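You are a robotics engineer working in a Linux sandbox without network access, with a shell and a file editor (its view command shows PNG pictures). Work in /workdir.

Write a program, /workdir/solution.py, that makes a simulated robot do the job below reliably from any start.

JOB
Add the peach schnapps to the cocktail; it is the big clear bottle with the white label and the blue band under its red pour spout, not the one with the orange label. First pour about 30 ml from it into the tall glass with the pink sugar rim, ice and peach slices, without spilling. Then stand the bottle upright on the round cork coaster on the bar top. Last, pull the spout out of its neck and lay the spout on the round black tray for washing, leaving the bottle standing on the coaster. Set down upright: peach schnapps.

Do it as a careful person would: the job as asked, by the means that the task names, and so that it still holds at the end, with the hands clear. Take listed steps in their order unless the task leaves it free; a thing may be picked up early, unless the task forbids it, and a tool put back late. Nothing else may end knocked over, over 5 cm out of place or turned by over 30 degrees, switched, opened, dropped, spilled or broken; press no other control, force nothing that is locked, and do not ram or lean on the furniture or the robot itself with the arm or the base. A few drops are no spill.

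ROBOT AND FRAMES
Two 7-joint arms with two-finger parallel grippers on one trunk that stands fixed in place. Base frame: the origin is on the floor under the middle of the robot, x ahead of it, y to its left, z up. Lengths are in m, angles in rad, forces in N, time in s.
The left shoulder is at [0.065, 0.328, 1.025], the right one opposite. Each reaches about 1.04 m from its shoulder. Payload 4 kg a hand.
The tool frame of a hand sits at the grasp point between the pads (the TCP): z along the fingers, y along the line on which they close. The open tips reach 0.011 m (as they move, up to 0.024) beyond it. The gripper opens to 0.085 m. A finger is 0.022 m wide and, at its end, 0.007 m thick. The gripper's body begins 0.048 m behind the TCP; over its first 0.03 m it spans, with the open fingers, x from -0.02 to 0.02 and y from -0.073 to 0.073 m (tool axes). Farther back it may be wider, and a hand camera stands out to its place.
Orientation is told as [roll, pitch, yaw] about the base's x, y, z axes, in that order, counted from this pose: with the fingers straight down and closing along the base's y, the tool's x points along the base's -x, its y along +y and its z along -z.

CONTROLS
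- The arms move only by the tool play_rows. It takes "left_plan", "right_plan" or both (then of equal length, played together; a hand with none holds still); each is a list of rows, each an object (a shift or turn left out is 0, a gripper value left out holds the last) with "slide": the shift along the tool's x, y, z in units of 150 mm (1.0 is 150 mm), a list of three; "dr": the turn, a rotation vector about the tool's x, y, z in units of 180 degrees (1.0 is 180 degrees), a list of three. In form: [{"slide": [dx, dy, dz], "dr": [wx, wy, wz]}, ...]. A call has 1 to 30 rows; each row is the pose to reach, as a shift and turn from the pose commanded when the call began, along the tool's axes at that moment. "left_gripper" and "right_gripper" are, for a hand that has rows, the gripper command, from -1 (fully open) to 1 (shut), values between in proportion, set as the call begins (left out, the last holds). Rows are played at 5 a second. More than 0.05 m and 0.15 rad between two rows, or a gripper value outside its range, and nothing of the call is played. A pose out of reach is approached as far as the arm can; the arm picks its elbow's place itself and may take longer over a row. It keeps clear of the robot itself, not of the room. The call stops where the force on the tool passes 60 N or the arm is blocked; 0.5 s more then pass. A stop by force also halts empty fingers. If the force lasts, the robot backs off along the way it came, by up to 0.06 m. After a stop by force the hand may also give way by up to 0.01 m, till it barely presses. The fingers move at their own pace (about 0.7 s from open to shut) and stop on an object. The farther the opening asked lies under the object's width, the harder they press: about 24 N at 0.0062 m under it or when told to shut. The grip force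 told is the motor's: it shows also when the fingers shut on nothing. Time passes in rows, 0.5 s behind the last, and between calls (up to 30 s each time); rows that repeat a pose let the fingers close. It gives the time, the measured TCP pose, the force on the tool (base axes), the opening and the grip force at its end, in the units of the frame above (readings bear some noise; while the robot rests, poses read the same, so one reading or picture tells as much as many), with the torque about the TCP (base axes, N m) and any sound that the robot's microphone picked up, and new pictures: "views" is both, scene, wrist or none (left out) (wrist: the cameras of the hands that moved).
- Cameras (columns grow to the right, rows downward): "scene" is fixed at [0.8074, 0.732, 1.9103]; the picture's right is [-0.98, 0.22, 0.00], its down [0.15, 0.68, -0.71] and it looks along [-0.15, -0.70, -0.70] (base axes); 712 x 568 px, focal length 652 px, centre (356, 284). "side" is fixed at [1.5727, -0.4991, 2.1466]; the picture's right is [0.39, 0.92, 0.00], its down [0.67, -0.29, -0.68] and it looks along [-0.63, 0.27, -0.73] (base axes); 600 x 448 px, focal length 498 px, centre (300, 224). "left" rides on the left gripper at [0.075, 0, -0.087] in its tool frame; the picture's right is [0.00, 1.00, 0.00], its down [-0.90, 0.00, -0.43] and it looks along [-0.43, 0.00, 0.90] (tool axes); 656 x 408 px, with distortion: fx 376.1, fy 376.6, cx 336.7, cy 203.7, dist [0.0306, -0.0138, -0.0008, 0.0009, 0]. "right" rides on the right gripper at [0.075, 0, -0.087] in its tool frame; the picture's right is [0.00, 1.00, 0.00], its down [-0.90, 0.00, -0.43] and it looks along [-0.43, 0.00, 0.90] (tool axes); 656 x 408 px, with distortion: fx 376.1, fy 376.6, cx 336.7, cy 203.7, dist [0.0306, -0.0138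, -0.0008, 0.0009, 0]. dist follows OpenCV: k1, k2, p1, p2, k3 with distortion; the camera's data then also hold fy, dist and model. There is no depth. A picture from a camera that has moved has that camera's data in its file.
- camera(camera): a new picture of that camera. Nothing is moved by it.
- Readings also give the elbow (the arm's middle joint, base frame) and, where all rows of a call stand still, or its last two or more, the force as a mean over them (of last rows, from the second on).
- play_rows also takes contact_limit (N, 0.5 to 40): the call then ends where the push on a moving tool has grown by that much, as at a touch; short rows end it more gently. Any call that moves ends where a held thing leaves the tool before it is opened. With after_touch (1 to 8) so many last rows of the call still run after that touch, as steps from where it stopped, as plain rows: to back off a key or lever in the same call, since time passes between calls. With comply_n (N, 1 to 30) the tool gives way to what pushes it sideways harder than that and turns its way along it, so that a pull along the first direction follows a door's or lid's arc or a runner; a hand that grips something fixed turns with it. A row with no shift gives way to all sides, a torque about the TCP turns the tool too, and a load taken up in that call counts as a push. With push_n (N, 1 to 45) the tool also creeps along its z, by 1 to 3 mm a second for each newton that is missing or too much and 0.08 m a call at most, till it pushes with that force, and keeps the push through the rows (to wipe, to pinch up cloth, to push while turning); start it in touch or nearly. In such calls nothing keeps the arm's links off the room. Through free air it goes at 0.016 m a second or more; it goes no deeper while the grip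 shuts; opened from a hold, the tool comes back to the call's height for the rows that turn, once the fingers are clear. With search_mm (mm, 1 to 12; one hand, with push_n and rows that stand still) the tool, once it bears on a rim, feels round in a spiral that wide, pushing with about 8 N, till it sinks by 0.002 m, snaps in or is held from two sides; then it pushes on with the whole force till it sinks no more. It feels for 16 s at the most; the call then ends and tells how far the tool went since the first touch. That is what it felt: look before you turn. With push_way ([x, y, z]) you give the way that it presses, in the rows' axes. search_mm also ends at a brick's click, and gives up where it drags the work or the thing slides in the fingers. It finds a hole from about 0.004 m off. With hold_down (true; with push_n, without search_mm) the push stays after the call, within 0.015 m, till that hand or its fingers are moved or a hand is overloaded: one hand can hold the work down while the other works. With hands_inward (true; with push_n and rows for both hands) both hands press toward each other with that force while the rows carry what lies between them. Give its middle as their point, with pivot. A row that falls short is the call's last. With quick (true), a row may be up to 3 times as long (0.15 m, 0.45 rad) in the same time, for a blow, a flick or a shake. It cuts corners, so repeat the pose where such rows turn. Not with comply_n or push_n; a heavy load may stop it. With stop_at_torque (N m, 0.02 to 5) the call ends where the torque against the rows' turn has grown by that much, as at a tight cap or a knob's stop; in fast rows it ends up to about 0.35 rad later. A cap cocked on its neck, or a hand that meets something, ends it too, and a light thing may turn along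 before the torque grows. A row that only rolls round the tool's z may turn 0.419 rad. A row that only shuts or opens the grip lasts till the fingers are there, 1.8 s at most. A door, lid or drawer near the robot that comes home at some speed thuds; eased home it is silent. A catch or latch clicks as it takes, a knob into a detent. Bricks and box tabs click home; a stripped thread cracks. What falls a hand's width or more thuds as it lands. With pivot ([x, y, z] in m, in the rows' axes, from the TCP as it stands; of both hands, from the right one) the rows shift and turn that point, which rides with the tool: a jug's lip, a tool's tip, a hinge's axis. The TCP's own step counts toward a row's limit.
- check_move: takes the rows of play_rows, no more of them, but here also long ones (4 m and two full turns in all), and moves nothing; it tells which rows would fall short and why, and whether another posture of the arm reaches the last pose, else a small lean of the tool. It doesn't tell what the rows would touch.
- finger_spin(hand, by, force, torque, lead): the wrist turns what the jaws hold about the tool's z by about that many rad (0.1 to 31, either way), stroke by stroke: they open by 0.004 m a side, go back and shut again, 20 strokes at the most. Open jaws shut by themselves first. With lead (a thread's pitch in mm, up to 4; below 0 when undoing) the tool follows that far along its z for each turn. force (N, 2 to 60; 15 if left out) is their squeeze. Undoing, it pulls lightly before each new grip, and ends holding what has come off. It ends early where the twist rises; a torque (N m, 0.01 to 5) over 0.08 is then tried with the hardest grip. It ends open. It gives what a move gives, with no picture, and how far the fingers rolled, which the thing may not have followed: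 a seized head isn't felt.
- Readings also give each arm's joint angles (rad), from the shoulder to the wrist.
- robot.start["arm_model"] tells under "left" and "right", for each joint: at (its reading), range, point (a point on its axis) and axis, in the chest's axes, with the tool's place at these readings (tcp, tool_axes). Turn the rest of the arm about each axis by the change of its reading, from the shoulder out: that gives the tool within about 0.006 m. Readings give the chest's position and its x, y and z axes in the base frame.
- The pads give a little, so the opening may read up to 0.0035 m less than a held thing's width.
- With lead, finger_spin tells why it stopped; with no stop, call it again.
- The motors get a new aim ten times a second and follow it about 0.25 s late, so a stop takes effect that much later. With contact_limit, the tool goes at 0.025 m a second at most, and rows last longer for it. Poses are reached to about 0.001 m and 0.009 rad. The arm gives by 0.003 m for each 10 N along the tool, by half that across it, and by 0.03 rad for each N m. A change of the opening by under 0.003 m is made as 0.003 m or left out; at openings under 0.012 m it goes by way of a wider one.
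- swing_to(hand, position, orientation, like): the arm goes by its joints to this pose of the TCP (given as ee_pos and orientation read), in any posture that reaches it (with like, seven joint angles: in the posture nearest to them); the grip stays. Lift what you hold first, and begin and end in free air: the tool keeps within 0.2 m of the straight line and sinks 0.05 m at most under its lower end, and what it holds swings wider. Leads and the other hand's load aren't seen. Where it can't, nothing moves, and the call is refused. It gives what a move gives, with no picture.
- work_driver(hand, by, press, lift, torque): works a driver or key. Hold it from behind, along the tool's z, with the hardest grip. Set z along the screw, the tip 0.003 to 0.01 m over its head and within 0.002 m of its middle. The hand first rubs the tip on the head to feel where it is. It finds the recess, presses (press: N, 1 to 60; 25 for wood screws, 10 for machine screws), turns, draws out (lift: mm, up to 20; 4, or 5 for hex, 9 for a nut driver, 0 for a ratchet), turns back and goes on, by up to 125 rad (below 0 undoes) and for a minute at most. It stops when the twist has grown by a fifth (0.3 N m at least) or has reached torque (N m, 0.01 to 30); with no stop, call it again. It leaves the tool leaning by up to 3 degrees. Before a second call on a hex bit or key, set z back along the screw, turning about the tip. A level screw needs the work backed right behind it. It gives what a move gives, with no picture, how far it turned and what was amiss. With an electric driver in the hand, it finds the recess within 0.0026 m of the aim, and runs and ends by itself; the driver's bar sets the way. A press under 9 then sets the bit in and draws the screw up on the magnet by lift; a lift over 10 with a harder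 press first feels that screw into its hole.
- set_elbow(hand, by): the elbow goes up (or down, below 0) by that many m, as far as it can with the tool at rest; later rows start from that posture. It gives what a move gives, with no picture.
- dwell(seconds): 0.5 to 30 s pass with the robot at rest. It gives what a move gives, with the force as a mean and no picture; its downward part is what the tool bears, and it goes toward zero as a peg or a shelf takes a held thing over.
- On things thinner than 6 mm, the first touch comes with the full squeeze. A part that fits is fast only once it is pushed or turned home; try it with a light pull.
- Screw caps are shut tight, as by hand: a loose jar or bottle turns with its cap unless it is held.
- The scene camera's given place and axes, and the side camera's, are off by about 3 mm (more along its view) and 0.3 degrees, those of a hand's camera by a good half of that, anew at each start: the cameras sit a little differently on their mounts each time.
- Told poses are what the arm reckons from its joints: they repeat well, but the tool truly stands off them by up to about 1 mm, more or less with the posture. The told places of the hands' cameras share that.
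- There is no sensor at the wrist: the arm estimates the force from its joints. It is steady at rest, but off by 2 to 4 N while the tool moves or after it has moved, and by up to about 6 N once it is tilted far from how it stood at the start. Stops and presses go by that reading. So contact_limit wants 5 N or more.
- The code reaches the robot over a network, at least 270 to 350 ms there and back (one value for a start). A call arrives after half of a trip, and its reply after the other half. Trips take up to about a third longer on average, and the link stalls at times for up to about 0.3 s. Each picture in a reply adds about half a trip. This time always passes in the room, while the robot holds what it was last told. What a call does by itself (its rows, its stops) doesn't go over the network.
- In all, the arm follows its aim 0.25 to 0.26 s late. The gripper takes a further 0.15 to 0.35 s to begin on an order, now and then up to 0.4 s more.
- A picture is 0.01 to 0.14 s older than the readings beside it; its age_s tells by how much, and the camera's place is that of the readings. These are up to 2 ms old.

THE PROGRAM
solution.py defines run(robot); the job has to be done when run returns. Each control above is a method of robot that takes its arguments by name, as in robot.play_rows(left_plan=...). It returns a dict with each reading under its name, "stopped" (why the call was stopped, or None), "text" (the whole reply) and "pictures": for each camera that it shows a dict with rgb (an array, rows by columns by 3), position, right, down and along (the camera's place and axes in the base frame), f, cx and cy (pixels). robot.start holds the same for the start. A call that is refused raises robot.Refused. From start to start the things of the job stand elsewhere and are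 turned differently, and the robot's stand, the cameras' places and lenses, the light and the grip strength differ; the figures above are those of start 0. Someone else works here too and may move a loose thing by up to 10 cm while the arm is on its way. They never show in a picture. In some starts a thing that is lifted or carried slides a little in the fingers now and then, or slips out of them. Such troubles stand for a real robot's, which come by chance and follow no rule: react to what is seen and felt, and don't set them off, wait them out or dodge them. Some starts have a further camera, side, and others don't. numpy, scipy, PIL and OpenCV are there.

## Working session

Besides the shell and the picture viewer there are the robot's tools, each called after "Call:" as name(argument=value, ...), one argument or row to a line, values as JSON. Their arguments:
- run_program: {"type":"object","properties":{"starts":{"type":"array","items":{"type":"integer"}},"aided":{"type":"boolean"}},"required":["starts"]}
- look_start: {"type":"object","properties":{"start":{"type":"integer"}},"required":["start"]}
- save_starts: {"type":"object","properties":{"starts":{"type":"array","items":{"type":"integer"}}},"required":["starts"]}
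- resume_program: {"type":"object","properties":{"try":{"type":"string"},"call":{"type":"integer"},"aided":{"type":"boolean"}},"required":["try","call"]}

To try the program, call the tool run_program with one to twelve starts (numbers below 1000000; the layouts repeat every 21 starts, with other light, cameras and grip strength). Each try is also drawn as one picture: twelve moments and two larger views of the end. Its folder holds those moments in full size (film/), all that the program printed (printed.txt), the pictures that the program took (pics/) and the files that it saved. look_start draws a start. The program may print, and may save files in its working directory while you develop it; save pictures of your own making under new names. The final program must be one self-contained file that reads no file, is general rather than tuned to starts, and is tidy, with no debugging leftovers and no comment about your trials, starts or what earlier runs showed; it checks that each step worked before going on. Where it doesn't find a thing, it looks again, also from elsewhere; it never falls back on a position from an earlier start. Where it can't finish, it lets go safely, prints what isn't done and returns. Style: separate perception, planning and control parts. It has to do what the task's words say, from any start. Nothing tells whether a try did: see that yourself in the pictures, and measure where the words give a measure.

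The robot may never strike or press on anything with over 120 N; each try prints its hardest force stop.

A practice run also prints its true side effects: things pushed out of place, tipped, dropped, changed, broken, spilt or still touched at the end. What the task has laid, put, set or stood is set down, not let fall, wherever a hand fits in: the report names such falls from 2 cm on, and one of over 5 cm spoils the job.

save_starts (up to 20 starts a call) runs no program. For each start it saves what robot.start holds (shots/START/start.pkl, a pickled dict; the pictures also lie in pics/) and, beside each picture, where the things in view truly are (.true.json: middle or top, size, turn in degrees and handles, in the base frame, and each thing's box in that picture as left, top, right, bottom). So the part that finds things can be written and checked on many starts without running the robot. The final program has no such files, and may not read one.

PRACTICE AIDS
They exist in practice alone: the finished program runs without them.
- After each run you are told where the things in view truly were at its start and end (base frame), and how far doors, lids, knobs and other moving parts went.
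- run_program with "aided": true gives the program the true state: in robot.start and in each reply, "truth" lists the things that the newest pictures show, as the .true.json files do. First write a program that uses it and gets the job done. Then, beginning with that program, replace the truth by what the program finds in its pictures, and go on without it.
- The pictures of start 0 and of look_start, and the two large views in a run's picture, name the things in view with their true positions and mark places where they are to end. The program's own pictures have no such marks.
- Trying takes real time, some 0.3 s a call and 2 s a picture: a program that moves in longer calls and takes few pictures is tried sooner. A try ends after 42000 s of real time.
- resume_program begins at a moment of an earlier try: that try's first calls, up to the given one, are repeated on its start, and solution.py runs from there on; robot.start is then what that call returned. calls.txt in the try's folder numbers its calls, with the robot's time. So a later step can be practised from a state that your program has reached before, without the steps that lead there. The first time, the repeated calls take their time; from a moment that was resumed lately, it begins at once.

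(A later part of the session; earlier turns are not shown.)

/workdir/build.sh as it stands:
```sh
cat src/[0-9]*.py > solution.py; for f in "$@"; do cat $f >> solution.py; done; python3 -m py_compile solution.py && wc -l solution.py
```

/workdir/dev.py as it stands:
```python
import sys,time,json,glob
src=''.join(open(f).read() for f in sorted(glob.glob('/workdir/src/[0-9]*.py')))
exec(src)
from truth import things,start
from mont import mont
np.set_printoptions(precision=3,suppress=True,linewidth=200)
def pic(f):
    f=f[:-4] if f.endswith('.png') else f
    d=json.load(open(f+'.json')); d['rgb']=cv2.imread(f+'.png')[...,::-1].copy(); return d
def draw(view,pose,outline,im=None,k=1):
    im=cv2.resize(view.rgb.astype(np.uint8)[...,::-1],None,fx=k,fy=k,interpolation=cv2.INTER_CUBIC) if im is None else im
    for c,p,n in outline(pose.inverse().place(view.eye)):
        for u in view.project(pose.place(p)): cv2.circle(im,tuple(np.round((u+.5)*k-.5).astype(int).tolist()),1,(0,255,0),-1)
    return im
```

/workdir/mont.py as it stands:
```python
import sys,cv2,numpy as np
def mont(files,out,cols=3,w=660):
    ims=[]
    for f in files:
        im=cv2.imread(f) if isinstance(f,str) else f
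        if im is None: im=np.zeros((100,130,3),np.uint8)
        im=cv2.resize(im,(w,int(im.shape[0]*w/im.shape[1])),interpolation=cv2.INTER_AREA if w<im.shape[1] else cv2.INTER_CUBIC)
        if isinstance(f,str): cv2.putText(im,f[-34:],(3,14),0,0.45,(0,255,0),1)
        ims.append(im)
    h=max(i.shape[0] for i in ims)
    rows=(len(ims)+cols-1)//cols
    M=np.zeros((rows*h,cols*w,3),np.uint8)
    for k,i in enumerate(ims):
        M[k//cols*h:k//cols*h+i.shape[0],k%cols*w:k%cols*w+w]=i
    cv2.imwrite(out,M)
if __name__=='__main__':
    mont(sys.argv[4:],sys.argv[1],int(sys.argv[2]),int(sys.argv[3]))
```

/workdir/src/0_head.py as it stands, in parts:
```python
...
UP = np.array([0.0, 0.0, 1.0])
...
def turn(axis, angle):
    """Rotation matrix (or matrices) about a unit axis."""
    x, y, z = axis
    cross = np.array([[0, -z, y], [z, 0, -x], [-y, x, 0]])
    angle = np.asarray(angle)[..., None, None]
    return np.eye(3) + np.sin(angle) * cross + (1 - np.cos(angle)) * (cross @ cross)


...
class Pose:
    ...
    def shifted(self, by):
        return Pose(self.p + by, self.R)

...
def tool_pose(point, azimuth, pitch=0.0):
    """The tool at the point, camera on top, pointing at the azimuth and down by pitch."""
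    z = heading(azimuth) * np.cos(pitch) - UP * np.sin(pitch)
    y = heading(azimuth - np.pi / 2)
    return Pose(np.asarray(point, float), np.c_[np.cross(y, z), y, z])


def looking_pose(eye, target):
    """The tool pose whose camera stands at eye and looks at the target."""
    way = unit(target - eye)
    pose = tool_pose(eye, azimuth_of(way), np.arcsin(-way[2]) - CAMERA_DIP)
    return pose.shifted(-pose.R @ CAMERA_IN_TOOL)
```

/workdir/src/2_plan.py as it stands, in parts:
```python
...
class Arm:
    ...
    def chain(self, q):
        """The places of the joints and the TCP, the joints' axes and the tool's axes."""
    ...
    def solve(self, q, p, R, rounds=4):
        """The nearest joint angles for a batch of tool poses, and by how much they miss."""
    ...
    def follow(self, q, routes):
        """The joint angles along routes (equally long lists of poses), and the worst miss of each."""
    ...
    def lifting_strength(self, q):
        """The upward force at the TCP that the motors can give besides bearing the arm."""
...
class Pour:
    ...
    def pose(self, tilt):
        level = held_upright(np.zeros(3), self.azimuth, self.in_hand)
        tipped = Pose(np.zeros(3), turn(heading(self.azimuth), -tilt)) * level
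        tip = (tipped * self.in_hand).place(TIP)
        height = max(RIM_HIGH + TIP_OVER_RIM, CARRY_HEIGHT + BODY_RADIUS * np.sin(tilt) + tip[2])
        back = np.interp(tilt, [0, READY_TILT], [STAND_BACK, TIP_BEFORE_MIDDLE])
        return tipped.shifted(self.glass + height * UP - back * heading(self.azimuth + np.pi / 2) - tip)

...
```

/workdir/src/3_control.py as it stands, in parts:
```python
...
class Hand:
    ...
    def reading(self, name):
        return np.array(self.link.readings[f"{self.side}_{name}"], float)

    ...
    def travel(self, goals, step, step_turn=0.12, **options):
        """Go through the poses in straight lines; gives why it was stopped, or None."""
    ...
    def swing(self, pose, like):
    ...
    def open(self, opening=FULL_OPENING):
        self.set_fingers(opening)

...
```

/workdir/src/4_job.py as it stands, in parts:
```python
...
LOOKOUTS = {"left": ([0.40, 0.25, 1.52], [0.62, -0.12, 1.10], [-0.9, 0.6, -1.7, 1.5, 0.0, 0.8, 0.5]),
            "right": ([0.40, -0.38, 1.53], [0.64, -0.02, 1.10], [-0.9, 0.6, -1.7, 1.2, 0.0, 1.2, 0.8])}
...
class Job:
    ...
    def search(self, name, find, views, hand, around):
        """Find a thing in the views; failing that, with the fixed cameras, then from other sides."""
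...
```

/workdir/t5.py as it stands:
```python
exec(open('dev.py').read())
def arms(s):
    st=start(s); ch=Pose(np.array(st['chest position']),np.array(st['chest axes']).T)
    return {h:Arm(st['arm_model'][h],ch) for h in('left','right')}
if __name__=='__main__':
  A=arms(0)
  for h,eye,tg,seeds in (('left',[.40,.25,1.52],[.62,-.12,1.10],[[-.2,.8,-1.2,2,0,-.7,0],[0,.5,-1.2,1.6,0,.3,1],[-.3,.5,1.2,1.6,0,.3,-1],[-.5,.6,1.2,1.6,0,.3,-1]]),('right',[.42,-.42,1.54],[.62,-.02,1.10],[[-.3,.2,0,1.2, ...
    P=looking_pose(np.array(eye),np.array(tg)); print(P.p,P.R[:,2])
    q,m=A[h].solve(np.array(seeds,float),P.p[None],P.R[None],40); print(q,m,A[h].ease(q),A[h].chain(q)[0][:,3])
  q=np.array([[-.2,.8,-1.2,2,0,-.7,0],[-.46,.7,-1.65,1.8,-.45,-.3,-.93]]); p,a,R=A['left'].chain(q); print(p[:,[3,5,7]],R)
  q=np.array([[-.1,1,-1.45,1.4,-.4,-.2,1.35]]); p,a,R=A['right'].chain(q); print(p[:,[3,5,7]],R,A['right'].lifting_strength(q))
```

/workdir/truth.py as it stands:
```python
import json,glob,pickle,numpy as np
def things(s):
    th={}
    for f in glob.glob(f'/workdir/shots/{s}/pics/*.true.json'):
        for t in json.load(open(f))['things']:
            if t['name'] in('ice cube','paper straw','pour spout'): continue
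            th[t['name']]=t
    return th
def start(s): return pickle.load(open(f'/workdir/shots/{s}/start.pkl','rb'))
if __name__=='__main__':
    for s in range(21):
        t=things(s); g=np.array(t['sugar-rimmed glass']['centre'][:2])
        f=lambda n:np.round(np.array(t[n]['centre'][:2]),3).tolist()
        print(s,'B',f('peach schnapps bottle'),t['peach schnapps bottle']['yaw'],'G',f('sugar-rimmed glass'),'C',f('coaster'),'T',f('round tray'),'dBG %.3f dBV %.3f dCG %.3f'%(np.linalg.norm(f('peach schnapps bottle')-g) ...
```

View /workdir/runs/009_start0/film.png

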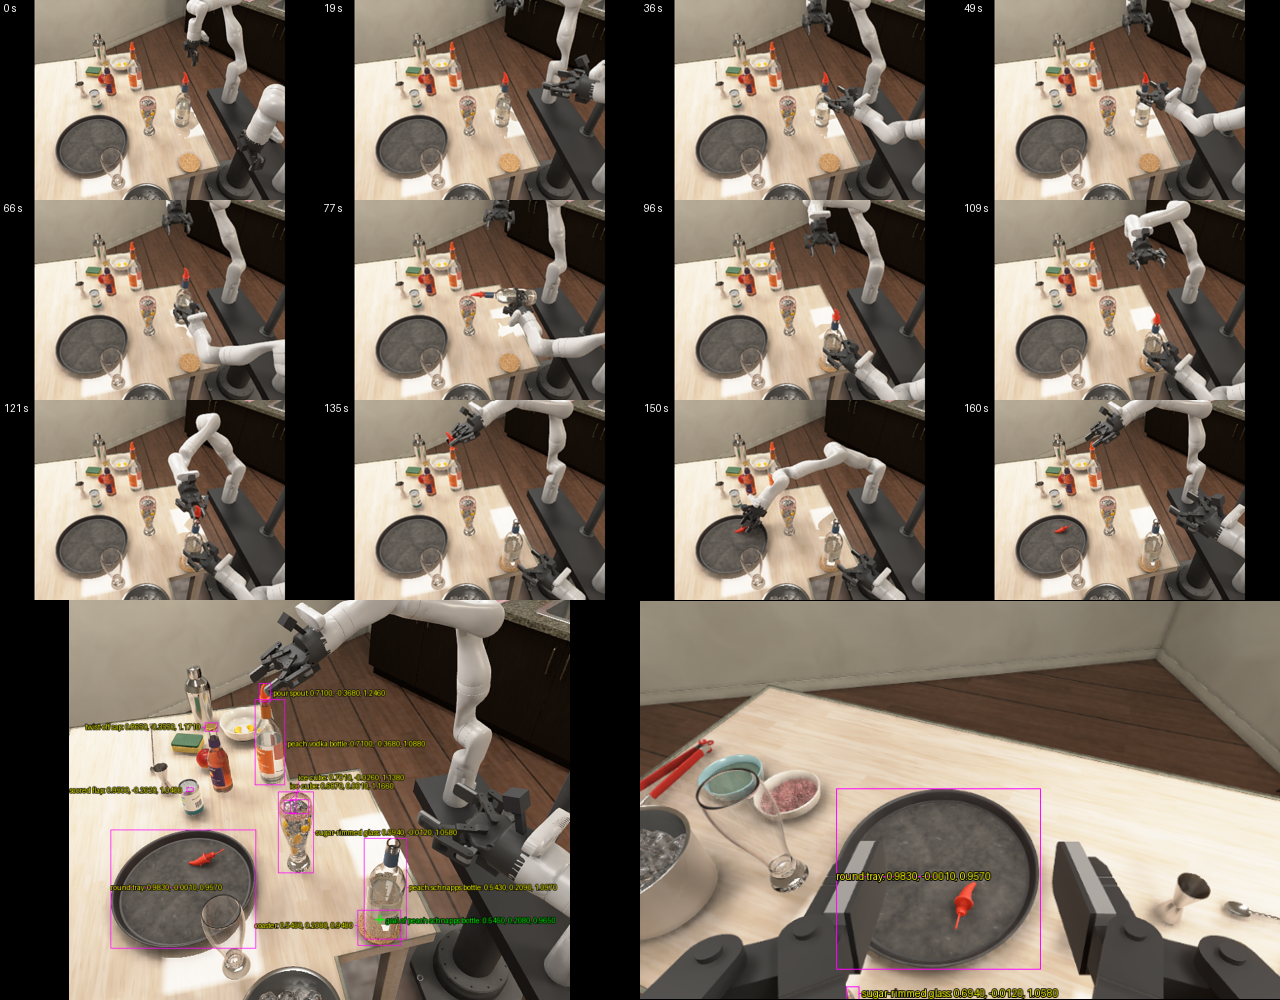

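```bash
cd /workdir && wc -l src/*; ls runs/009_start0; cut -c1-190 runs/009_start0/log.txt | sed 's/, /,/g' | grep -v "cam "
```

```text
  128 src/0_head.py
  333 src/1_percept.py
  405 src/2_plan.py
  127 src/3_control.py
  315 src/4_job.py
 1308 total
calls.txt
film
film.png
log.pkl
log.txt
pics
printed.txt
solution.py
1 play_ r 7 t 2.4 [0.3734,-0.3351,1.2758] q [-0.88,0.2,-1.17,1.0,0.2,2.05,2.95] e 1.4381 F [-0.8,0.1,-0.1] o 0.0851 0.0  
2 swing r 0 t 8.1 [0.4319,-0.3327,1.4304] q [-1.74,0.13,-1.04,1.21,-1.16,1.8,1.34] e 1.4431 F [-0.6,0.2,1.5] o 0.0851 0.0  
3 play_ l 7 t 10.5 [0.3746,0.3355,1.2789] q [2.05,-0.16,1.84,1.04,0.17,2.05,3.01] e 1.4409 F [-0.9,1.0,0.3] o 0.0851 0.1  
4 swing l 0 t 19.3 [0.43,0.1996,1.4208] q [-0.98,-0.13,-0.38,1.44,-1.31,1.7,1.35] e 1.4421 F [2.0,1.6,-0.2] o 0.0851 0.0  
  > find_bottle [0.5134,-0.0335,0.9458] -38
  > find_other_bottle [0.713,-0.3679,0.9458]
  > find_round glass [0.6976,-0.0093,0.9458]
  > find_round coaster [0.5487,0.211,0.9458]
  > find_round tray [0.9873,0.0031,0.9458]
8 play_ r 5 t 25.2 [0.4965,-0.2286,1.3833] q [-0.88,0.51,-1.04,0.88,-0.7,1.72,1.23] e 1.3951 F [-0.5,-0.5,1.7] o 0.0851 0.0  
9 swing l 0 t 31.0 [0.4485,0.0796,1.4057] q [-1.92,0.35,-2.2,1.84,-1.36,0.72,1.66] e 1.422 F [2.0,2.9,0.0] o 0.0851 0.0  
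10 play_ l 5 t 32.9 [0.4482,0.0786,1.2384] q [-1.44,0.21,-1.51,2.27,-1.85,1.01,2.43] e 1.4379 F [2.4,1.9,-0.6] o 0.0851 0.1  
  > find_round glass [0.6968,-0.0095,0.9458]
  > track_bottle [0.513,-0.0336,0.945] -18
13 play_ l 5 t 36.3 [0.4884,0.01,1.1986] q [-0.71,0.4,-1.14,2.23,-2.23,0.81,2.86] e 1.415 F [1.7,2.8,1.8] o 0.0851 0.1  
  > find_round glass [0.6967,-0.0088,0.9458]
  > track_bottle [0.5132,-0.0326,0.9449] -37
16 play_ l 3 t 39.1 [0.5135,-0.0329,1.1976] q [-0.4,0.39,-0.91,2.14,-2.33,0.81,2.88] e 1.4152 F [3.0,3.9,-0.3] o 0.0851 0.0  
  > find_round glass [0.6964,-0.0076,0.9458]
  > track_bottle [0.5129,-0.0323,0.9452] -44
  > plan_stroke [-85.0,-60.0]
19 play_ l 4 t 42.3 [0.512,-0.032,1.1981] q [-0.45,0.65,-0.89,1.79,-1.46,0.96,2.3] e 1.364 F [2.3,1.5,0.0] o 0.0851 0.0  
20 play_ l 4 t 44.8 [0.5129,-0.0323,1.198] q [-0.45,0.65,-0.89,1.79,-1.46,0.96,2.3] e 1.364 F [3.2,2.0,0.0] o 0.0305 23.9  
21 play_ l 6 t 46.9 [0.512,-0.0323,1.1985] q [-0.38,0.38,-0.88,2.15,-2.34,0.83,2.88] e 1.4178 F [1.7,4.2,0.8] o 0.0305 23.9  
22 play_ l 4 t 49.4 [0.5122,-0.0323,1.1987] q [-0.38,0.38,-0.88,2.15,-2.34,0.83,2.87] e 1.4181 F [1.6,1.9,-0.2] o 0.0848 0.0  
  > track_bottle [0.5127,-0.0327,0.9451] -2
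  > plan_stroke [-85.0,-85.0]
25 play_ l 4 t 52.6 [0.5119,-0.0322,1.1974] q [-0.45,0.64,-0.88,1.78,-1.46,0.96,2.29] e 1.365 F [1.0,1.2,1.3] o 0.0848 0.1  
26 play_ l 1 t 53.7 [0.5132,-0.0337,1.1989] q [-0.45,0.64,-0.88,1.78,-1.46,0.96,2.3] e 1.365 F [0.8,2.1,0.8] o 0.0848 0.0  
27 play_ l 27 t 60.0 [0.513,-0.0326,1.067] q [-0.39,0.9,-0.8,1.9,-1.52,0.92,2.68] e 1.2889 F [2.0,1.7,0.4] o 0.0848 0.1  
28 play_ l 4 t 62.0 [0.5135,-0.0324,1.0674] q [-0.39,0.9,-0.8,1.9,-1.52,0.92,2.68] e 1.2899 F [2.0,2.2,1.2] o 0.0739 23.3  
29 dwell l 0 t 63.9 [0.5134,-0.0324,1.0674] q [-0.39,0.9,-0.8,1.9,-1.52,0.92,2.68] e 1.2899 F [-0.2,4.5,1.1] o 0.0739 23.7  
  > find_level 0.13
31 play_ l 4 t 66.4 [0.5129,-0.0321,1.0925] q [-0.4,0.84,-0.82,1.89,-1.51,0.93,2.61] e 1.3079 F [1.2,1.6,-10.2] o 0.0739 23.4  
  > fit_held_bottle [-0.1231,0.0,0.0003] axis [1.0,0.0019,0.0044] spout [0.0014,-0.9945,0.1049]
33 play_ r 3 t 68.7 [0.5012,-0.2302,1.4024] q [-1.1,0.31,-1.04,1.06,-0.83,1.56,1.2] e 1.4271 F [-0.6,0.1,1.2] o 0.0851 0.0  
  > find_round glass [0.6934,-0.0124,0.9458]
35 play_ l 1 t 70.5 [0.5211,-0.0267,1.0925] q [-0.4,0.86,-0.81,1.86,-1.49,0.94,2.6] e 1.3039 F [1.3,2.3,-8.8] o 0.0739 23.6  
36 play_ l 1 t 71.6 [0.5264,-0.022,1.0946] q [-0.41,0.86,-0.8,1.84,-1.47,0.95,2.57] e 1.3039 F [0.1,1.2,-9.4] o 0.0739 23.5  
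  > fit_held_bottle [-0.1228,0.0,0.0009] axis [1.0,0.0019,0.0032] spout [0.0016,-0.9949,0.1008]
  > find_round glass [0.6936,-0.0124,0.9458]
38 play_ l 12 t 75.6 [0.4736,-0.0293,1.1384] q [-0.47,0.7,-0.89,1.99,-1.57,0.93,1.36] e 1.3491 F [2.2,2.3,-8.6] o 0.0739 23.3  
  > fit_held_bottle [-0.1237,0.0,-0.0001] axis [0.9999,0.0019,0.0133] spout [0.0005,-0.9946,0.104]
  > find_round glass [0.6918,-0.0128,0.9458]
40 play_ l 1 t 77.4 [0.4718,-0.0293,1.1376] q [-0.48,0.71,-0.91,1.99,-1.57,0.92,1.36] e 1.3461 F [2.0,1.2,-9.1] o 0.0739 23.3  
41 play_ l 26 t 83.5 [0.4715,-0.03,1.1377] q [-0.48,0.71,-0.9,2.01,-1.61,0.92,1.4] e 1.3481 F [1.3,0.9,-5.9] o 0.0739 23.6  
42 play_ l 11 t 86.7 [0.5224,-0.0244,1.0939] q [-0.4,0.85,-0.79,1.86,-1.48,0.96,2.58] e 1.306 F [0.2,2.4,-8.7] o 0.0739 24.0  
  > fit_held_bottle [-0.1244,0.0,0.0039] axis [0.9999,0.0019,-0.0165] spout [0.0036,-0.9944,0.1052]
44 dwell l 0 t 89.2 [0.5224,-0.0244,1.0943] q [-0.4,0.85,-0.8,1.86,-1.48,0.96,2.59] e 1.306 F [1.4,2.2,-8.6] o 0.0739 23.9  
  > find_level 0.13
46 play_ l 5 t 91.9 [0.5344,0.0948,1.0953] q [-0.68,0.76,-0.78,2.03,-1.54,1.02,2.69] e 1.332 F [2.3,1.3,-8.8] o 0.0739 23.6  
47 play_ l 5 t 93.8 [0.5473,0.212,1.0954] q [-0.93,0.7,-0.72,2.1,-1.53,1.09,2.69] e 1.35 F [1.8,1.5,-9.1] o 0.0739 24.4  
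48 play_ r 4 t 95.7 [0.5242,-0.0625,1.3717] q [-0.55,0.47,-1.01,0.98,-0.64,1.38,1.14] e 1.4029 F [-0.9,-0.2,1.2] o 0.0851 0.2  
  > fit_held_bottle [-0.1232,0.0,0.0019] axis [1.0,0.0019,0.0021] spout [0.0017,-0.9944,0.1059]
  > find_round coaster [0.5453,0.21,0.9458]
50 play_ l 1 t 97.4 [0.5445,0.212,1.0868] q [-0.93,0.73,-0.71,2.11,-1.54,1.09,2.74] e 1.3399 F [3.2,2.9,-9.1] o 0.0739 23.5  
51 play_ l 5 t 99.3 [0.5443,0.2121,1.0733] q [-0.92,0.77,-0.7,2.12,-1.54,1.09,2.78] e 1.331 F [1.2,2.0,-8.0] o 0.0739 24.1 stopped in row 5 (left hand): the force on the tool chang
52 play_ l 4 t 101.4 [0.5444,0.2122,1.0733] q [-0.92,0.76,-0.7,2.12,-1.54,1.09,2.78] e 1.331 F [1.5,3.2,0.2] o 0.0848 0.1  
  > find_round coaster [0.5453,0.2104,0.9458]
  > track_bottle [0.5451,0.2053,0.9525] 10
54 play_ l 1 t 103.2 [0.545,0.2095,1.0745] q [-0.91,0.77,-0.7,2.12,-1.55,1.09,2.79] e 1.3302 F [1.2,3.5,0.3] o 0.0848 0.0  
55 play_ l 4 t 105.4 [0.5453,0.21,1.0744] q [-0.91,0.77,-0.7,2.12,-1.55,1.09,2.79] e 1.3302 F [1.9,2.2,3.4] o 0.0739 23.2  
56 swing r 0 t 108.5 [0.5399,0.0768,1.4057] q [-0.16,0.47,-0.64,1.18,-1.3,1.12,1.57] e 1.4008 F [-0.3,-1.2,2.5] o 0.0851 0.1  
57 play_ r 5 t 110.4 [0.5395,0.0755,1.2476] q [-0.22,0.6,-0.68,1.55,-1.44,1.05,2.08] e 1.375 F [-1.5,-0.8,2.3] o 0.0851 0.1  
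  > fit_held_bottle [-0.1257,0.0,-0.0019] axis [0.9999,0.0005,0.0147] spout [-0.001,-0.9947,0.1029]
59 play_ r 7 t 113.3 [0.5462,0.2059,1.2446] q [0.07,0.7,-0.68,1.36,-1.47,0.81,2.05] e 1.3491 F [-0.4,0.0,2.6] o 0.0851 0.1  
60 play_ r 1 t 114.4 [0.5448,0.2045,1.2445] q [0.07,0.7,-0.68,1.37,-1.47,0.81,2.06] e 1.35 F [-0.1,0.0,2.0] o 0.0851 0.0  
61 play_ r 4 t 116.9 [0.5443,0.2048,1.2446] q [0.07,0.7,-0.68,1.38,-1.47,0.81,2.06] e 1.35 F [-1.1,-0.8,2.4] o 0.03 24.0  
62 play_ r 14 t 120.5 [0.5457,0.2046,1.2849] q [0.09,0.65,-0.66,1.3,-1.41,0.82,1.91] e 1.3611 F [0.1,0.2,1.9] o 0.03 24.0  
  > shows_band False
64 play_ r 3 t 122.6 [0.545,0.2053,1.3249] q [0.11,0.62,-0.63,1.21,-1.35,0.84,1.77] e 1.37 F [-0.4,-0.8,1.7] o 0.03 23.9  
65 play_ l 4 t 125.5 [0.5446,0.21,1.0744] q [-0.91,0.77,-0.7,2.12,-1.55,1.09,2.79] e 1.329 F [2.1,0.3,1.5] o 0.0848 0.1  
66 play_ l 5 t 127.4 [0.5044,0.2793,1.074] q [-1.09,0.74,-0.63,2.12,-1.34,1.23,2.71] e 1.3391 F [3.1,3.3,0.0] o 0.0848 0.1  
67 play_ r 3 t 128.9 [0.5461,0.2055,1.4055] q [0.18,0.58,-0.56,0.97,-1.2,0.9,1.46] e 1.378 F [-0.4,-1.3,2.3] o 0.03 24.1  
68 swing r 0 t 134.7 [0.723,-0.1505,1.4054] q [0.33,0.24,0.19,1.06,-0.32,0.69,0.29] e 1.4341 F [-0.2,0.3,-0.3] o 0.03 23.7  
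  > find_round None
  > find_round tray [0.9845,0.0017,0.9458]
72 play_ r 17 t 140.8 [0.896,-0.0881,1.049] q [0.31,0.92,0.18,0.71,-0.3,0.73,0.22] e 1.2801 F [-0.1,0.6,0.3] o 0.03 22.9  
  > find_round None
  > find_round tray [0.9838,-0.0009,0.9458]
76 play_ r 4 t 144.4 [0.911,-0.0829,1.0045] q [0.31,0.99,0.17,0.7,-0.31,0.67,0.23] e 1.255 F [-1.1,-0.3,0.4] o 0.03 24.0  
77 play_ r 10 t 147.3 [0.9115,-0.0828,0.9702] q [0.31,1.01,0.15,0.77,-0.31,0.58,0.25] e 1.2481 F [0.3,0.2,1.2] o 0.03 23.5 stopped in row 10 (right hand): the force on the tool cha
79 play_ r 4 t 149.9 [0.9116,-0.0829,0.9701] q [0.31,1.01,0.15,0.77,-0.31,0.58,0.25] e 1.2481 F [-0.1,-0.1,0.8] o 0.0605 0.0  
81 play_ r 6 t 152.7 [0.8973,-0.0871,1.05] q [0.31,0.92,0.17,0.7,-0.29,0.74,0.21] e 1.278 F [-0.5,-0.5,-0.3] o 0.0605 0.1  
83 play_ r 12 t 156.5 [0.7242,-0.1512,1.4048] q [0.28,0.24,0.12,1.03,-0.27,0.71,0.24] e 1.4328 F [0.8,-0.7,0.5] o 0.0605 0.0  
84 play_ l 10 t 159.6 [0.5047,0.279,1.4062] q [-1.23,0.18,-0.7,1.55,-1.46,1.57,1.69] e 1.44 F [2.1,2.5,0.7] o 0.0848 0.0  
```

```bash
cd /workdir && head -4 runs/008_start20/printed.txt | cut -c1-200; head -4 runs/004_start8/printed.txt | cut -c1-200; for s in 20 1; do echo == $s; cut -c1-190 runs/009_start$s/log.txt | sed 's/, /,/g' | grep -E "swing|set_e|stop|stroke|track|None| r 14 | l 26 "; done; python3 - <<'E'
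exec(open('dev.py').read())
import re
from t5 import arms
for s in (0,1,20):
    A=arms(s)['right']
    l=[x for x in open(f'runs/009_start{s}/log.txt') if ' r 14 ' in x][0]
    q=np.array(eval(re.search(r'q (\[.*?\])',l).group(1))); print(s,A.lifting_strength(q))
E
```

```text
swing right [-0.46  0.08 -0.09  1.03 -0.98  1.44  0.98]
R 13.0 [0.5503, -0.2499, 1.4497] q [-0.393, 0.084, -0.012, 1.025, -0.984, 1.45, 0.976] F [-2.1, 0.6, -0.8] T [0.14, -0.07, -0.02] o 0.085 0.1
swing left [ 0.77 -0.39  0.35  1.99  1.55 -0.33 -1.41]
L 22.1 [0.45, 0.08, 1.3996] q [0.744, -0.382, 0.328, 1.991, 1.52, -0.344, -1.393] F [3.7, 0.3, 1.3] T [0.46, 0.25, 0.1] o 0.085 0.1
swing right [-0.78  0.45 -0.14  0.8   1.79 -1.96 -1.82]
R 20.6 [0.5218, -0.3592, 1.4249] q [-0.789, 0.454, -0.169, 0.789, 1.81, -1.958, -1.831] F [1.1, -2.3, -1.5] T [0.57, -0.2, 0.09] o 0.0852 0.1
swing left [-0.08 -0.2  -0.02  1.43  2.23 -0.98 -2.25]
L 31.2 [0.5005, 0.1499, 1.4502] q [-0.14, -0.197, -0.065, 1.428, 2.213, -0.988, -2.241] F [1.0, 1.0, 0.9] T [-0.04, 0.19, 0.0] o 0.0852 0.2
== 20
2 swing r 0 t 13.8 [0.4321,-0.3329,1.4306] q [-1.72,0.13,-1.02,1.21,-1.17,1.81,1.35] e 1.443 F [-3.2,0.8,-1.0] o 0.085 0.1  
4 swing l 0 t 30.2 [0.4297,0.2003,1.4212] q [-1.04,-0.13,-0.43,1.43,-1.32,1.72,1.34] e 1.4419 F [2.5,1.0,-0.4] o 0.085 0.0  
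9 swing l 0 t 41.9 [0.4354,-0.0219,1.4072] q [-1.32,0.42,-2.24,1.86,-0.24,-0.02,0.56] e 1.412 F [3.1,1.2,0.7] o 0.085 0.1  
  > track_bottle [0.5084,-0.1276,0.9464] 78
  > track_bottle [0.5078,-0.1272,0.9462] 79
  > track_bottle [0.5073,-0.1268,0.9461] 74
  > plan_stroke [-15.0,-15.0]
37 play_ l 26 t 89.0 [0.5417,-0.1025,1.1408] q [-0.38,1.04,-1.4,2.0,0.31,-0.5,-0.46] e 1.2418 F [3.8,0.4,-9.8] o 0.076 30.3  
47 play_ l 5 t 105.5 [0.6893,0.1796,1.0745] q [-0.73,0.91,-0.93,2.01,0.84,-0.77,0.16] e 1.287 F [4.0,0.0,-7.0] o 0.076 29.6 stopped in row 5 (left hand): the force on the tool chan
  > track_bottle [0.6922,0.1749,0.953] 58
52 swing r 0 t 115.1 [0.6229,0.0626,1.4071] q [-0.44,0.52,-1.27,1.36,-0.94,0.25,1.44] e 1.3919 F [-1.6,1.0,0.6] o 0.085 0.1  
57 play_ r 14 t 126.2 [0.6903,0.1734,1.2866] q [-0.1,0.94,-1.37,1.27,-0.84,-0.09,1.76] e 1.2771 F [-2.6,1.5,-1.2] o 0.03 30.0  
63 swing r 0 t 137.3 [0.7326,-0.2018,1.4067] q [-0.3,0.32,-0.46,0.96,-0.37,0.8,0.54] e 1.425 F [-2.4,0.6,-2.1] o 0.03 29.4  
  > find_round None
70 play_ r 10 t 147.9 [0.9088,-0.1062,0.9751] q [0.11,1.02,-0.22,0.75,-0.09,0.62,0.4] e 1.247 F [-2.9,0.2,0.2] o 0.0289 29.7 stopped in row 9 (right hand): the force on the tool ch
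== 1
2 swing r 0 t 13.7 [0.4321,-0.3319,1.4304] q [-1.75,0.13,-1.06,1.22,-1.16,1.8,1.34] e 1.4432 F [3.4,-1.3,-1.6] o 0.0851 0.1  
4 swing l 0 t 30.1 [0.43,0.2004,1.4205] q [-1.02,-0.13,-0.41,1.44,-1.32,1.71,1.35] e 1.442 F [1.2,-1.6,-1.6] o 0.0851 0.1  
9 swing l 0 t 44.2 [0.4563,-0.1851,1.4073] q [0.09,0.35,-1.39,1.56,-1.17,-0.78,1.49] e 1.422 F [2.2,1.0,-2.3] o 0.0851 0.0  
  > track_bottle [0.5555,-0.2678,0.9476] -120
  > track_bottle [0.5558,-0.2676,0.9475] -119
  > track_bottle [0.5558,-0.2674,0.9478] -120
  > plan_stroke [-85.0,15.0]
  > track_bottle [0.5581,-0.2657,0.9473] -8
  > plan_stroke [-85.0,-32.482]
  > track_bottle [0.5596,-0.2648,0.9476] 12
  > plan_stroke [-75.0,-75.0]
41 set_e l 0 t 105.0 [0.5598,-0.2653,1.0922] q [0.28,0.88,-0.58,1.59,0.92,-0.74,-0.25] e 1.296 F [3.5,-1.1,-9.8] o 0.0743 43.6  
48 play_ l 26 t 121.7 [0.5168,-0.1854,1.14] q [0.09,0.72,-0.96,2.0,0.07,-0.84,-0.7] e 1.345 F [1.3,0.4,-10.5] o 0.0741 43.9  
58 play_ l 5 t 137.9 [0.4993,0.0139,1.0805] q [-0.28,0.62,-0.48,2.2,1.22,-1.15,-0.25] e 1.3689 F [2.1,-0.1,-9.1] o 0.0741 43.7 stopped in row 4 (left hand): the force on the tool c
  > track_bottle [0.4988,0.0118,0.954] 43
63 swing r 0 t 146.9 [0.4733,-0.1105,1.4077] q [-1.03,0.59,-1.78,1.19,-0.27,1.16,0.87] e 1.379 F [2.6,0.4,-1.4] o 0.0851 0.0  
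69 play_ r 14 t 158.9 [0.4981,0.0095,1.2909] q [-0.76,0.63,-1.62,1.51,-0.26,0.7,0.97] e 1.3691 F [3.8,-0.1,-2.7] o 0.0297 44.2  
75 swing r 0 t 170.5 [0.686,-0.2634,1.4072] q [-0.52,0.34,-0.48,0.88,-0.6,1.12,0.8] e 1.4231 F [4.7,-0.4,-0.1] o 0.0297 43.6  
  > find_round None
82 play_ r 10 t 181.3 [0.8448,-0.1423,0.981] q [0.02,0.92,-0.25,0.86,-0.18,0.8,0.62] e 1.2829 F [2.8,-0.7,2.2] o 0.0297 44.2 stopped in row 8 (right hand): the force on the tool ch
0 29.65457399248942
1 42.36189990650897
20 28.171434797937856
```

```bash
cd /workdir && cat > t7.py <<'E'
exec(open('dev.py').read())
import re
from t5 import arms
for s in (0,20):
    A=arms(s); last={}
    for l in open(f'runs/009_start{s}/log.txt'):
        m=re.match(r'(\d+) (\w+) (l|r) (\d+) t (\S+) .* q (\[.*?\])',l)
        if not m: continue
        h={'l':'left','r':'right'}[m[3]]; q=np.array(eval(m[6]))
        if h in last and m[2]=='play_' and np.abs(q-last[h]).max()>.25:
            p,a,R=A[h].chain(q); tr,miss=A[h].follow(last[h],[[Pose(p[7],R)]]); qp=tr[0,-1]
            print(s,m[1],m[3],q.round(2),(q-qp).round(2),'de %.3f'%(p[3,2]-A[h].chain(qp)[0][3,2]))
        last[h]=q
E
python3 t7.py
```

```text
0 8 r [-0.88  0.51 -1.04  0.88 -0.7   1.72  1.23] [ 0.01 -0.01  0.02  0.   -0.02  0.01  0.01] de 0.001
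0 10 l [-1.44  0.21 -1.51  2.27 -1.85  1.01  2.43] [-0.    0.   -0.   -0.   -0.   -0.01  0.  ] de -0.000
0 13 l [-0.71  0.4  -1.14  2.23 -2.23  0.81  2.86] [ 0. -0.  0.  0.  0.  0. -0.] de 0.000
0 16 l [-0.4   0.39 -0.91  2.14 -2.33  0.81  2.88] [ 0.09 -0.06  0.15  0.    0.04  0.07 -0.1 ] de 0.011
0 19 l [-0.45  0.65 -0.89  1.79 -1.46  0.96  2.3 ] [ 0.05 -0.05  0.11  0.   -0.05  0.08  0.01] de 0.013
0 21 l [-0.38  0.38 -0.88  2.15 -2.34  0.83  2.88] [ 0.04 -0.02  0.06  0.    0.01  0.02 -0.03] de 0.003
0 25 l [-0.45  0.64 -0.88  1.78 -1.46  0.96  2.29] [ 0.04 -0.04  0.08  0.   -0.04  0.06  0.01] de 0.009
0 27 l [-0.39  0.9  -0.8   1.9  -1.52  0.92  2.68] [ 0.   -0.    0.01  0.   -0.    0.01  0.  ] de 0.001
0 38 l [-0.47  0.7  -0.89  1.99 -1.57  0.93  1.36] [-0.02  0.01 -0.03 -0.    0.01 -0.02  0.  ] de -0.004
0 42 l [-0.4   0.85 -0.79  1.86 -1.48  0.96  2.58] [ 0.02 -0.02  0.03  0.   -0.01  0.03  0.  ] de 0.005
0 46 l [-0.68  0.76 -0.78  2.03 -1.54  1.02  2.69] [-0.    0.   -0.01 -0.    0.   -0.   -0.  ] de -0.001
0 48 r [-0.55  0.47 -1.01  0.98 -0.64  1.38  1.14] [ 0.   -0.    0.01  0.   -0.    0.    0.  ] de 0.000
0 57 r [-0.22  0.6  -0.68  1.55 -1.44  1.05  2.08] [-0.  0. -0. -0.  0. -0. -0.] de -0.000
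0 59 r [ 0.07  0.7  -0.68  1.36 -1.47  0.81  2.05] [-0.  0. -0. -0.  0. -0. -0.] de -0.000
0 67 r [ 0.18  0.58 -0.56  0.97 -1.2   0.9   1.46] [-0.    0.   -0.01 -0.    0.01 -0.   -0.  ] de -0.000
0 72 r [ 0.31  0.92  0.18  0.71 -0.3   0.73  0.22] [-0.01 -0.   -0.03 -0.    0.04 -0.   -0.01] de 0.000
0 83 r [ 0.28  0.24  0.12  1.03 -0.27  0.71  0.24] [-0.02  0.   -0.03 -0.    0.02 -0.   -0.01] de 0.000
0 84 l [-1.23  0.18 -0.7   1.55 -1.46  1.57  1.69] [ 0.04 -0.01  0.06  0.   -0.01  0.01  0.  ] de 0.001
20 8 r [-1.42  0.31 -1.08  1.14 -0.9   1.76  1.36] [-0.01  0.   -0.01 -0.    0.01 -0.   -0.  ] de -0.000
20 10 l [-0.87  0.52 -1.78  2.3   0.04 -0.6   0.47] [-0.03 -0.05  0.02 -0.    0.09  0.   -0.12] de 0.010
20 13 l [-0.37  0.59 -1.35  2.2   0.04 -0.76  0.55] [-0.    0.01 -0.01 -0.   -0.01  0.    0.02] de -0.002
20 19 l [ 0.58  0.6  -0.91  1.86 -0.96 -1.5   0.97] [-0.02  0.01 -0.03 -0.    0.01 -0.02  0.01] de -0.003
20 21 l [ 0.68  0.86 -0.78  1.98 -0.8  -1.71  0.7 ] [ 0. -0.  0.  0. -0.  0. -0.] de 0.000
20 27 r [-0.96  0.47 -0.98  0.84 -0.7   1.64  1.13] [ 0.   -0.    0.01  0.   -0.01  0.    0.  ] de 0.000
20 29 l [ 0.44  0.74 -0.8   2.12 -0.53 -1.45  0.65] [ 0.   -0.    0.01  0.   -0.    0.   -0.  ] de 0.001
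20 30 l [ 0.18  0.72 -0.81  2.17 -0.14 -1.22  0.55] [-0.01  0.01 -0.01 -0.   -0.   -0.    0.01] de -0.002
20 31 l [-0.08  0.77 -0.85  2.1   0.31 -0.96  0.39] [ 0. -0.  0.  0.  0. -0. -0.] de 0.000
20 32 l [-0.31  0.95 -1.03  1.92  0.86 -0.65  0.15] [-0.01  0.02 -0.03 -0.   -0.01  0.02  0.03] de -0.006
20 34 l [-0.38  1.04 -1.4   1.99  0.32 -0.49 -0.47] [-0.    0.01 -0.02 -0.   -0.03  0.01  0.04] de -0.005
20 38 l [-0.32  0.94 -1.03  1.92  0.85 -0.64  0.14] [ 0.01 -0.02  0.02  0.    0.01 -0.02 -0.03] de 0.005
20 44 r [-0.52  0.44 -0.91  0.98 -0.6   1.21  1.03] [ 0.01 -0.    0.02  0.   -0.01  0.    0.01] de 0.001
20 53 r [-0.47  1.07 -1.69  1.72 -0.65 -0.26  1.72] [-0.   -0.02  0.02 -0.    0.06  0.02 -0.08] de 0.008
20 55 r [-0.12  1.09 -1.51  1.35 -0.72 -0.2   1.81] [-0.    0.01 -0.02  0.   -0.04 -0.01  0.05] de -0.004
20 62 r [ 0.16  0.61 -0.69  0.96 -0.89  0.33  1.25] [-0.01  0.01 -0.03 -0.    0.03 -0.01 -0.02] de -0.001
20 65 r [ 0.1   0.94 -0.22  0.68 -0.09  0.77  0.38] [ 0. -0.  0.  0. -0.  0.  0.] de 0.000
20 76 r [-0.31  0.32 -0.48  0.97 -0.38  0.79  0.55] [ 0. -0.  0.  0. -0.  0.  0.] de 0.000
20 77 l [-1.33  0.34 -1.42  1.57  1.84 -0.6  -1.48] [ 0.01 -0.04  0.06  0.   -0.07 -0.05  0.03] de 0.006
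```

```bash
cd /workdir && cat > x1.py <<'E'
def run(robot):
    job=Job(robot)
    for hand in (job.right,job.left):
        P=hand.pose; up=P.shifted(0.13*UP)
        print(hand.travel([up,Pose(P.p+[0.03,0,0.30],turn((0,1,0),-0.8)@P.R)],0.045),hand.pose.p,hand.joints)
    def sw(hand,pose,seed):
        q,m=hand.arm.solve(np.array([seed],float),pose.p[None],pose.R[None],40); t=job.link.readings['t']
        hand.swing(pose,q[0]); print(hand.side,q[0].round(2),(hand.joints-q[0]).round(2),'e %.3f %.3f'%(hand.arm.chain(q[0])[0][3,2],hand.reading('elbow')[2]),round(job.link.readings['t']-t,1))
    for hand in (job.right,job.left):
        eye,target,seed=map(np.array,LOOKOUTS[hand.side]); sw(hand,looking_pose(eye,target),seed)
    for e in (-0.4,-0.9,-1.3,-1.7,-2.1):
        sw(job.right,tool_pose([0.54,-0.077,1.405],np.radians(75)),[0.5+.54*e,.4-.4*e,e,1.5,-.2,-.2,-.8*e])
    sw(job.right,tool_pose([0.55,-0.3,1.45],0.3),[0,.3,-.4,1.5,0,0,0])
    for e in (-0.4,-0.9,-1.3,-1.7,-2.1):
        sw(job.left,tool_pose([0.4485,0.08,1.405],np.radians(-60)),[0.5+.54*e,.4-.4*e,e,1.5,-.2,-.2,-.8*e])
E
bash build.sh x1.py
```

```text
1323 solution.py
```

Call:
run_program(
  starts=[20],
  aided=true,
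)

```text
start 20: the program ran to its end; ended at 72 s after 15 calls; force stops 0; side effects: none; picture: runs/010_start20/film.png
truly, at the start (base frame, m): peach schnapps bottle middle [0.509, -0.128, 1.091], turned 82.0 degrees; sugar-rimmed glass middle [0.744, -0.012, 1.058], turned 90.0 degrees; coaster middle [0.69, 0.175, 0.948], turned 34.0 degrees; round tray middle [0.99, -0.023, 0.957], turned -179.0 degrees; pour spout middle [0.509, -0.128, 1.252], turned 82.0 degrees; peach vodka bottle middle [0.76, -0.368, 1.088], turned 114.0 degrees; pour spout middle [0.76, -0.368, 1.246], turned 114.0 degrees; ice cube middle [0.772, 0.412, 0.995], turned 94.0 degrees; ice cube middle [0.785, 0.366, 1.001], turned 48.0 degrees
truly, at the end (base frame, m): peach schnapps bottle middle [0.509, -0.128, 1.091], turned 82.0 degrees; sugar-rimmed glass middle [0.744, -0.012, 1.058], turned 90.0 degrees; coaster middle [0.69, 0.175, 0.948], turned 34.0 degrees; round tray middle [0.99, -0.023, 0.957], turned -179.0 degrees; pour spout middle [0.509, -0.128, 1.252], turned 82.0 degrees; pour spout middle [0.76, -0.368, 1.246], turned 114.0 degrees; ice cube middle [0.737, 0.001, 1.166], turned 97.0 degrees; ice cube middle [0.751, -0.026, 1.139], turned 88.0 degrees
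None [ 0.4043 -0.3348  1.4295] [ 1.414 -0.405  0.452  1.093  0.805  1.747  2.625]
None [0.4031 0.3356 1.4303] [-1.356 -0.353 -0.438  1.07  -0.754  1.728 -2.632]
right [-1.68  0.71 -2.1   1.22 -0.15  1.29  0.75] [-0.07 -0.57  1.05 -0.   -1.01  0.51  0.59] e 1.349 1.443 9.0
left [-1.57  0.66 -2.26  1.43 -0.05  1.    0.56] [-0.46 -0.3   0.17 -0.   -0.69  0.22  0.5 ] e 1.361 1.420 11.7
right [-0.75  1.08 -2.16  1.43  0.52  0.66  0.46] [-0.2  -0.52  0.7  -0.   -1.48  0.21  1.04] e 1.228 1.384 3.7
right [-0.84  0.96 -1.99  1.43  0.09  0.61  0.78] [-0.11 -0.4   0.53 -0.   -1.05  0.26  0.72] e 1.272 1.384 1.0
right [-0.89  0.88 -1.88  1.43 -0.18  0.62  0.98] [-0.07 -0.32  0.43  0.   -0.78  0.25  0.52] e 1.298 1.384 1.1
right [-0.92  0.8  -1.78  1.43 -0.43  0.66  1.16] [ 0.    0.   -0.   -0.    0.01  0.   -0.  ] e 1.324 1.322 2.5
right [-0.94  0.73 -1.69  1.43 -0.61  0.71  1.29] [-0.01 -0.16  0.23 -0.   -0.34  0.16  0.21] e 1.343 1.383 2.5
right [-2.05  0.47 -2.34  1.76  0.3   0.15  0.03] [-0.01 -0.   -0.   -0.   -0.06  0.01  0.06] e 1.402 1.403 5.3
left [-1.23  0.78 -2.26  1.84  0.53  0.24  0.06] [ 0.46 -0.99  1.73  0.01  0.91 -1.56 -1.54] e 1.327 1.436 11.1
left [-1.32  0.72 -2.22  1.84 -0.01  0.22  0.57] [-0.63 -0.38  0.01 -0.   -1.35  0.53  1.09] e 1.345 1.424 11.6
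left [-1.36  0.68 -2.2   1.84 -0.33  0.23  0.85] [-0.5  -0.31  0.02 -0.   -1.    0.45  0.79] e 1.355 1.419 1.3
left [-1.41  0.65 -2.19  1.84 -0.59  0.26  1.1 ] [ 0.01  0.01  0.    0.    0.03 -0.01 -0.02] e 1.364 1.362 3.3
left [-1.49  0.59 -2.17  1.84 -0.87  0.33  1.34] [ 0.02  0.02 -0.    0.    0.06 -0.02 -0.05] e 1.378 1.374 1.7
```

```bash
cd /workdir && for s in 0 1 20; do grep -B1 find_level runs/009_start$s/log.txt | grep cam | tr '\n' ' '; ls runs/009_start$s/pics | grep left.png | tr '\n' ' '; echo; done; python3 - <<'E'
exec(open('dev.py').read())
fs=[]
for s in (0,1,20):
    l=sorted(glob.glob(f'runs/009_start{s}/pics/*left.png')); fs+=[l[2],l[-2],l[-1]]
mont(fs,'tmp/a.png',3,600)
E
```

```text
30 cam left 45 cam left 000_left.png 007_left.png 014_left.png 018_left.png 021_left.png 029_left.png 037_left.png 057_left.png 
36 cam left 52 cam left 000_left.png 007_left.png 014_left.png 018_left.png 021_left.png 029_left.png 037_left.png 046_left.png 066_left.png 
24 cam left 41 cam left 000_left.png 007_left.png 014_left.png 018_left.png 021_left.png 030_left.png 052_left.png 
```

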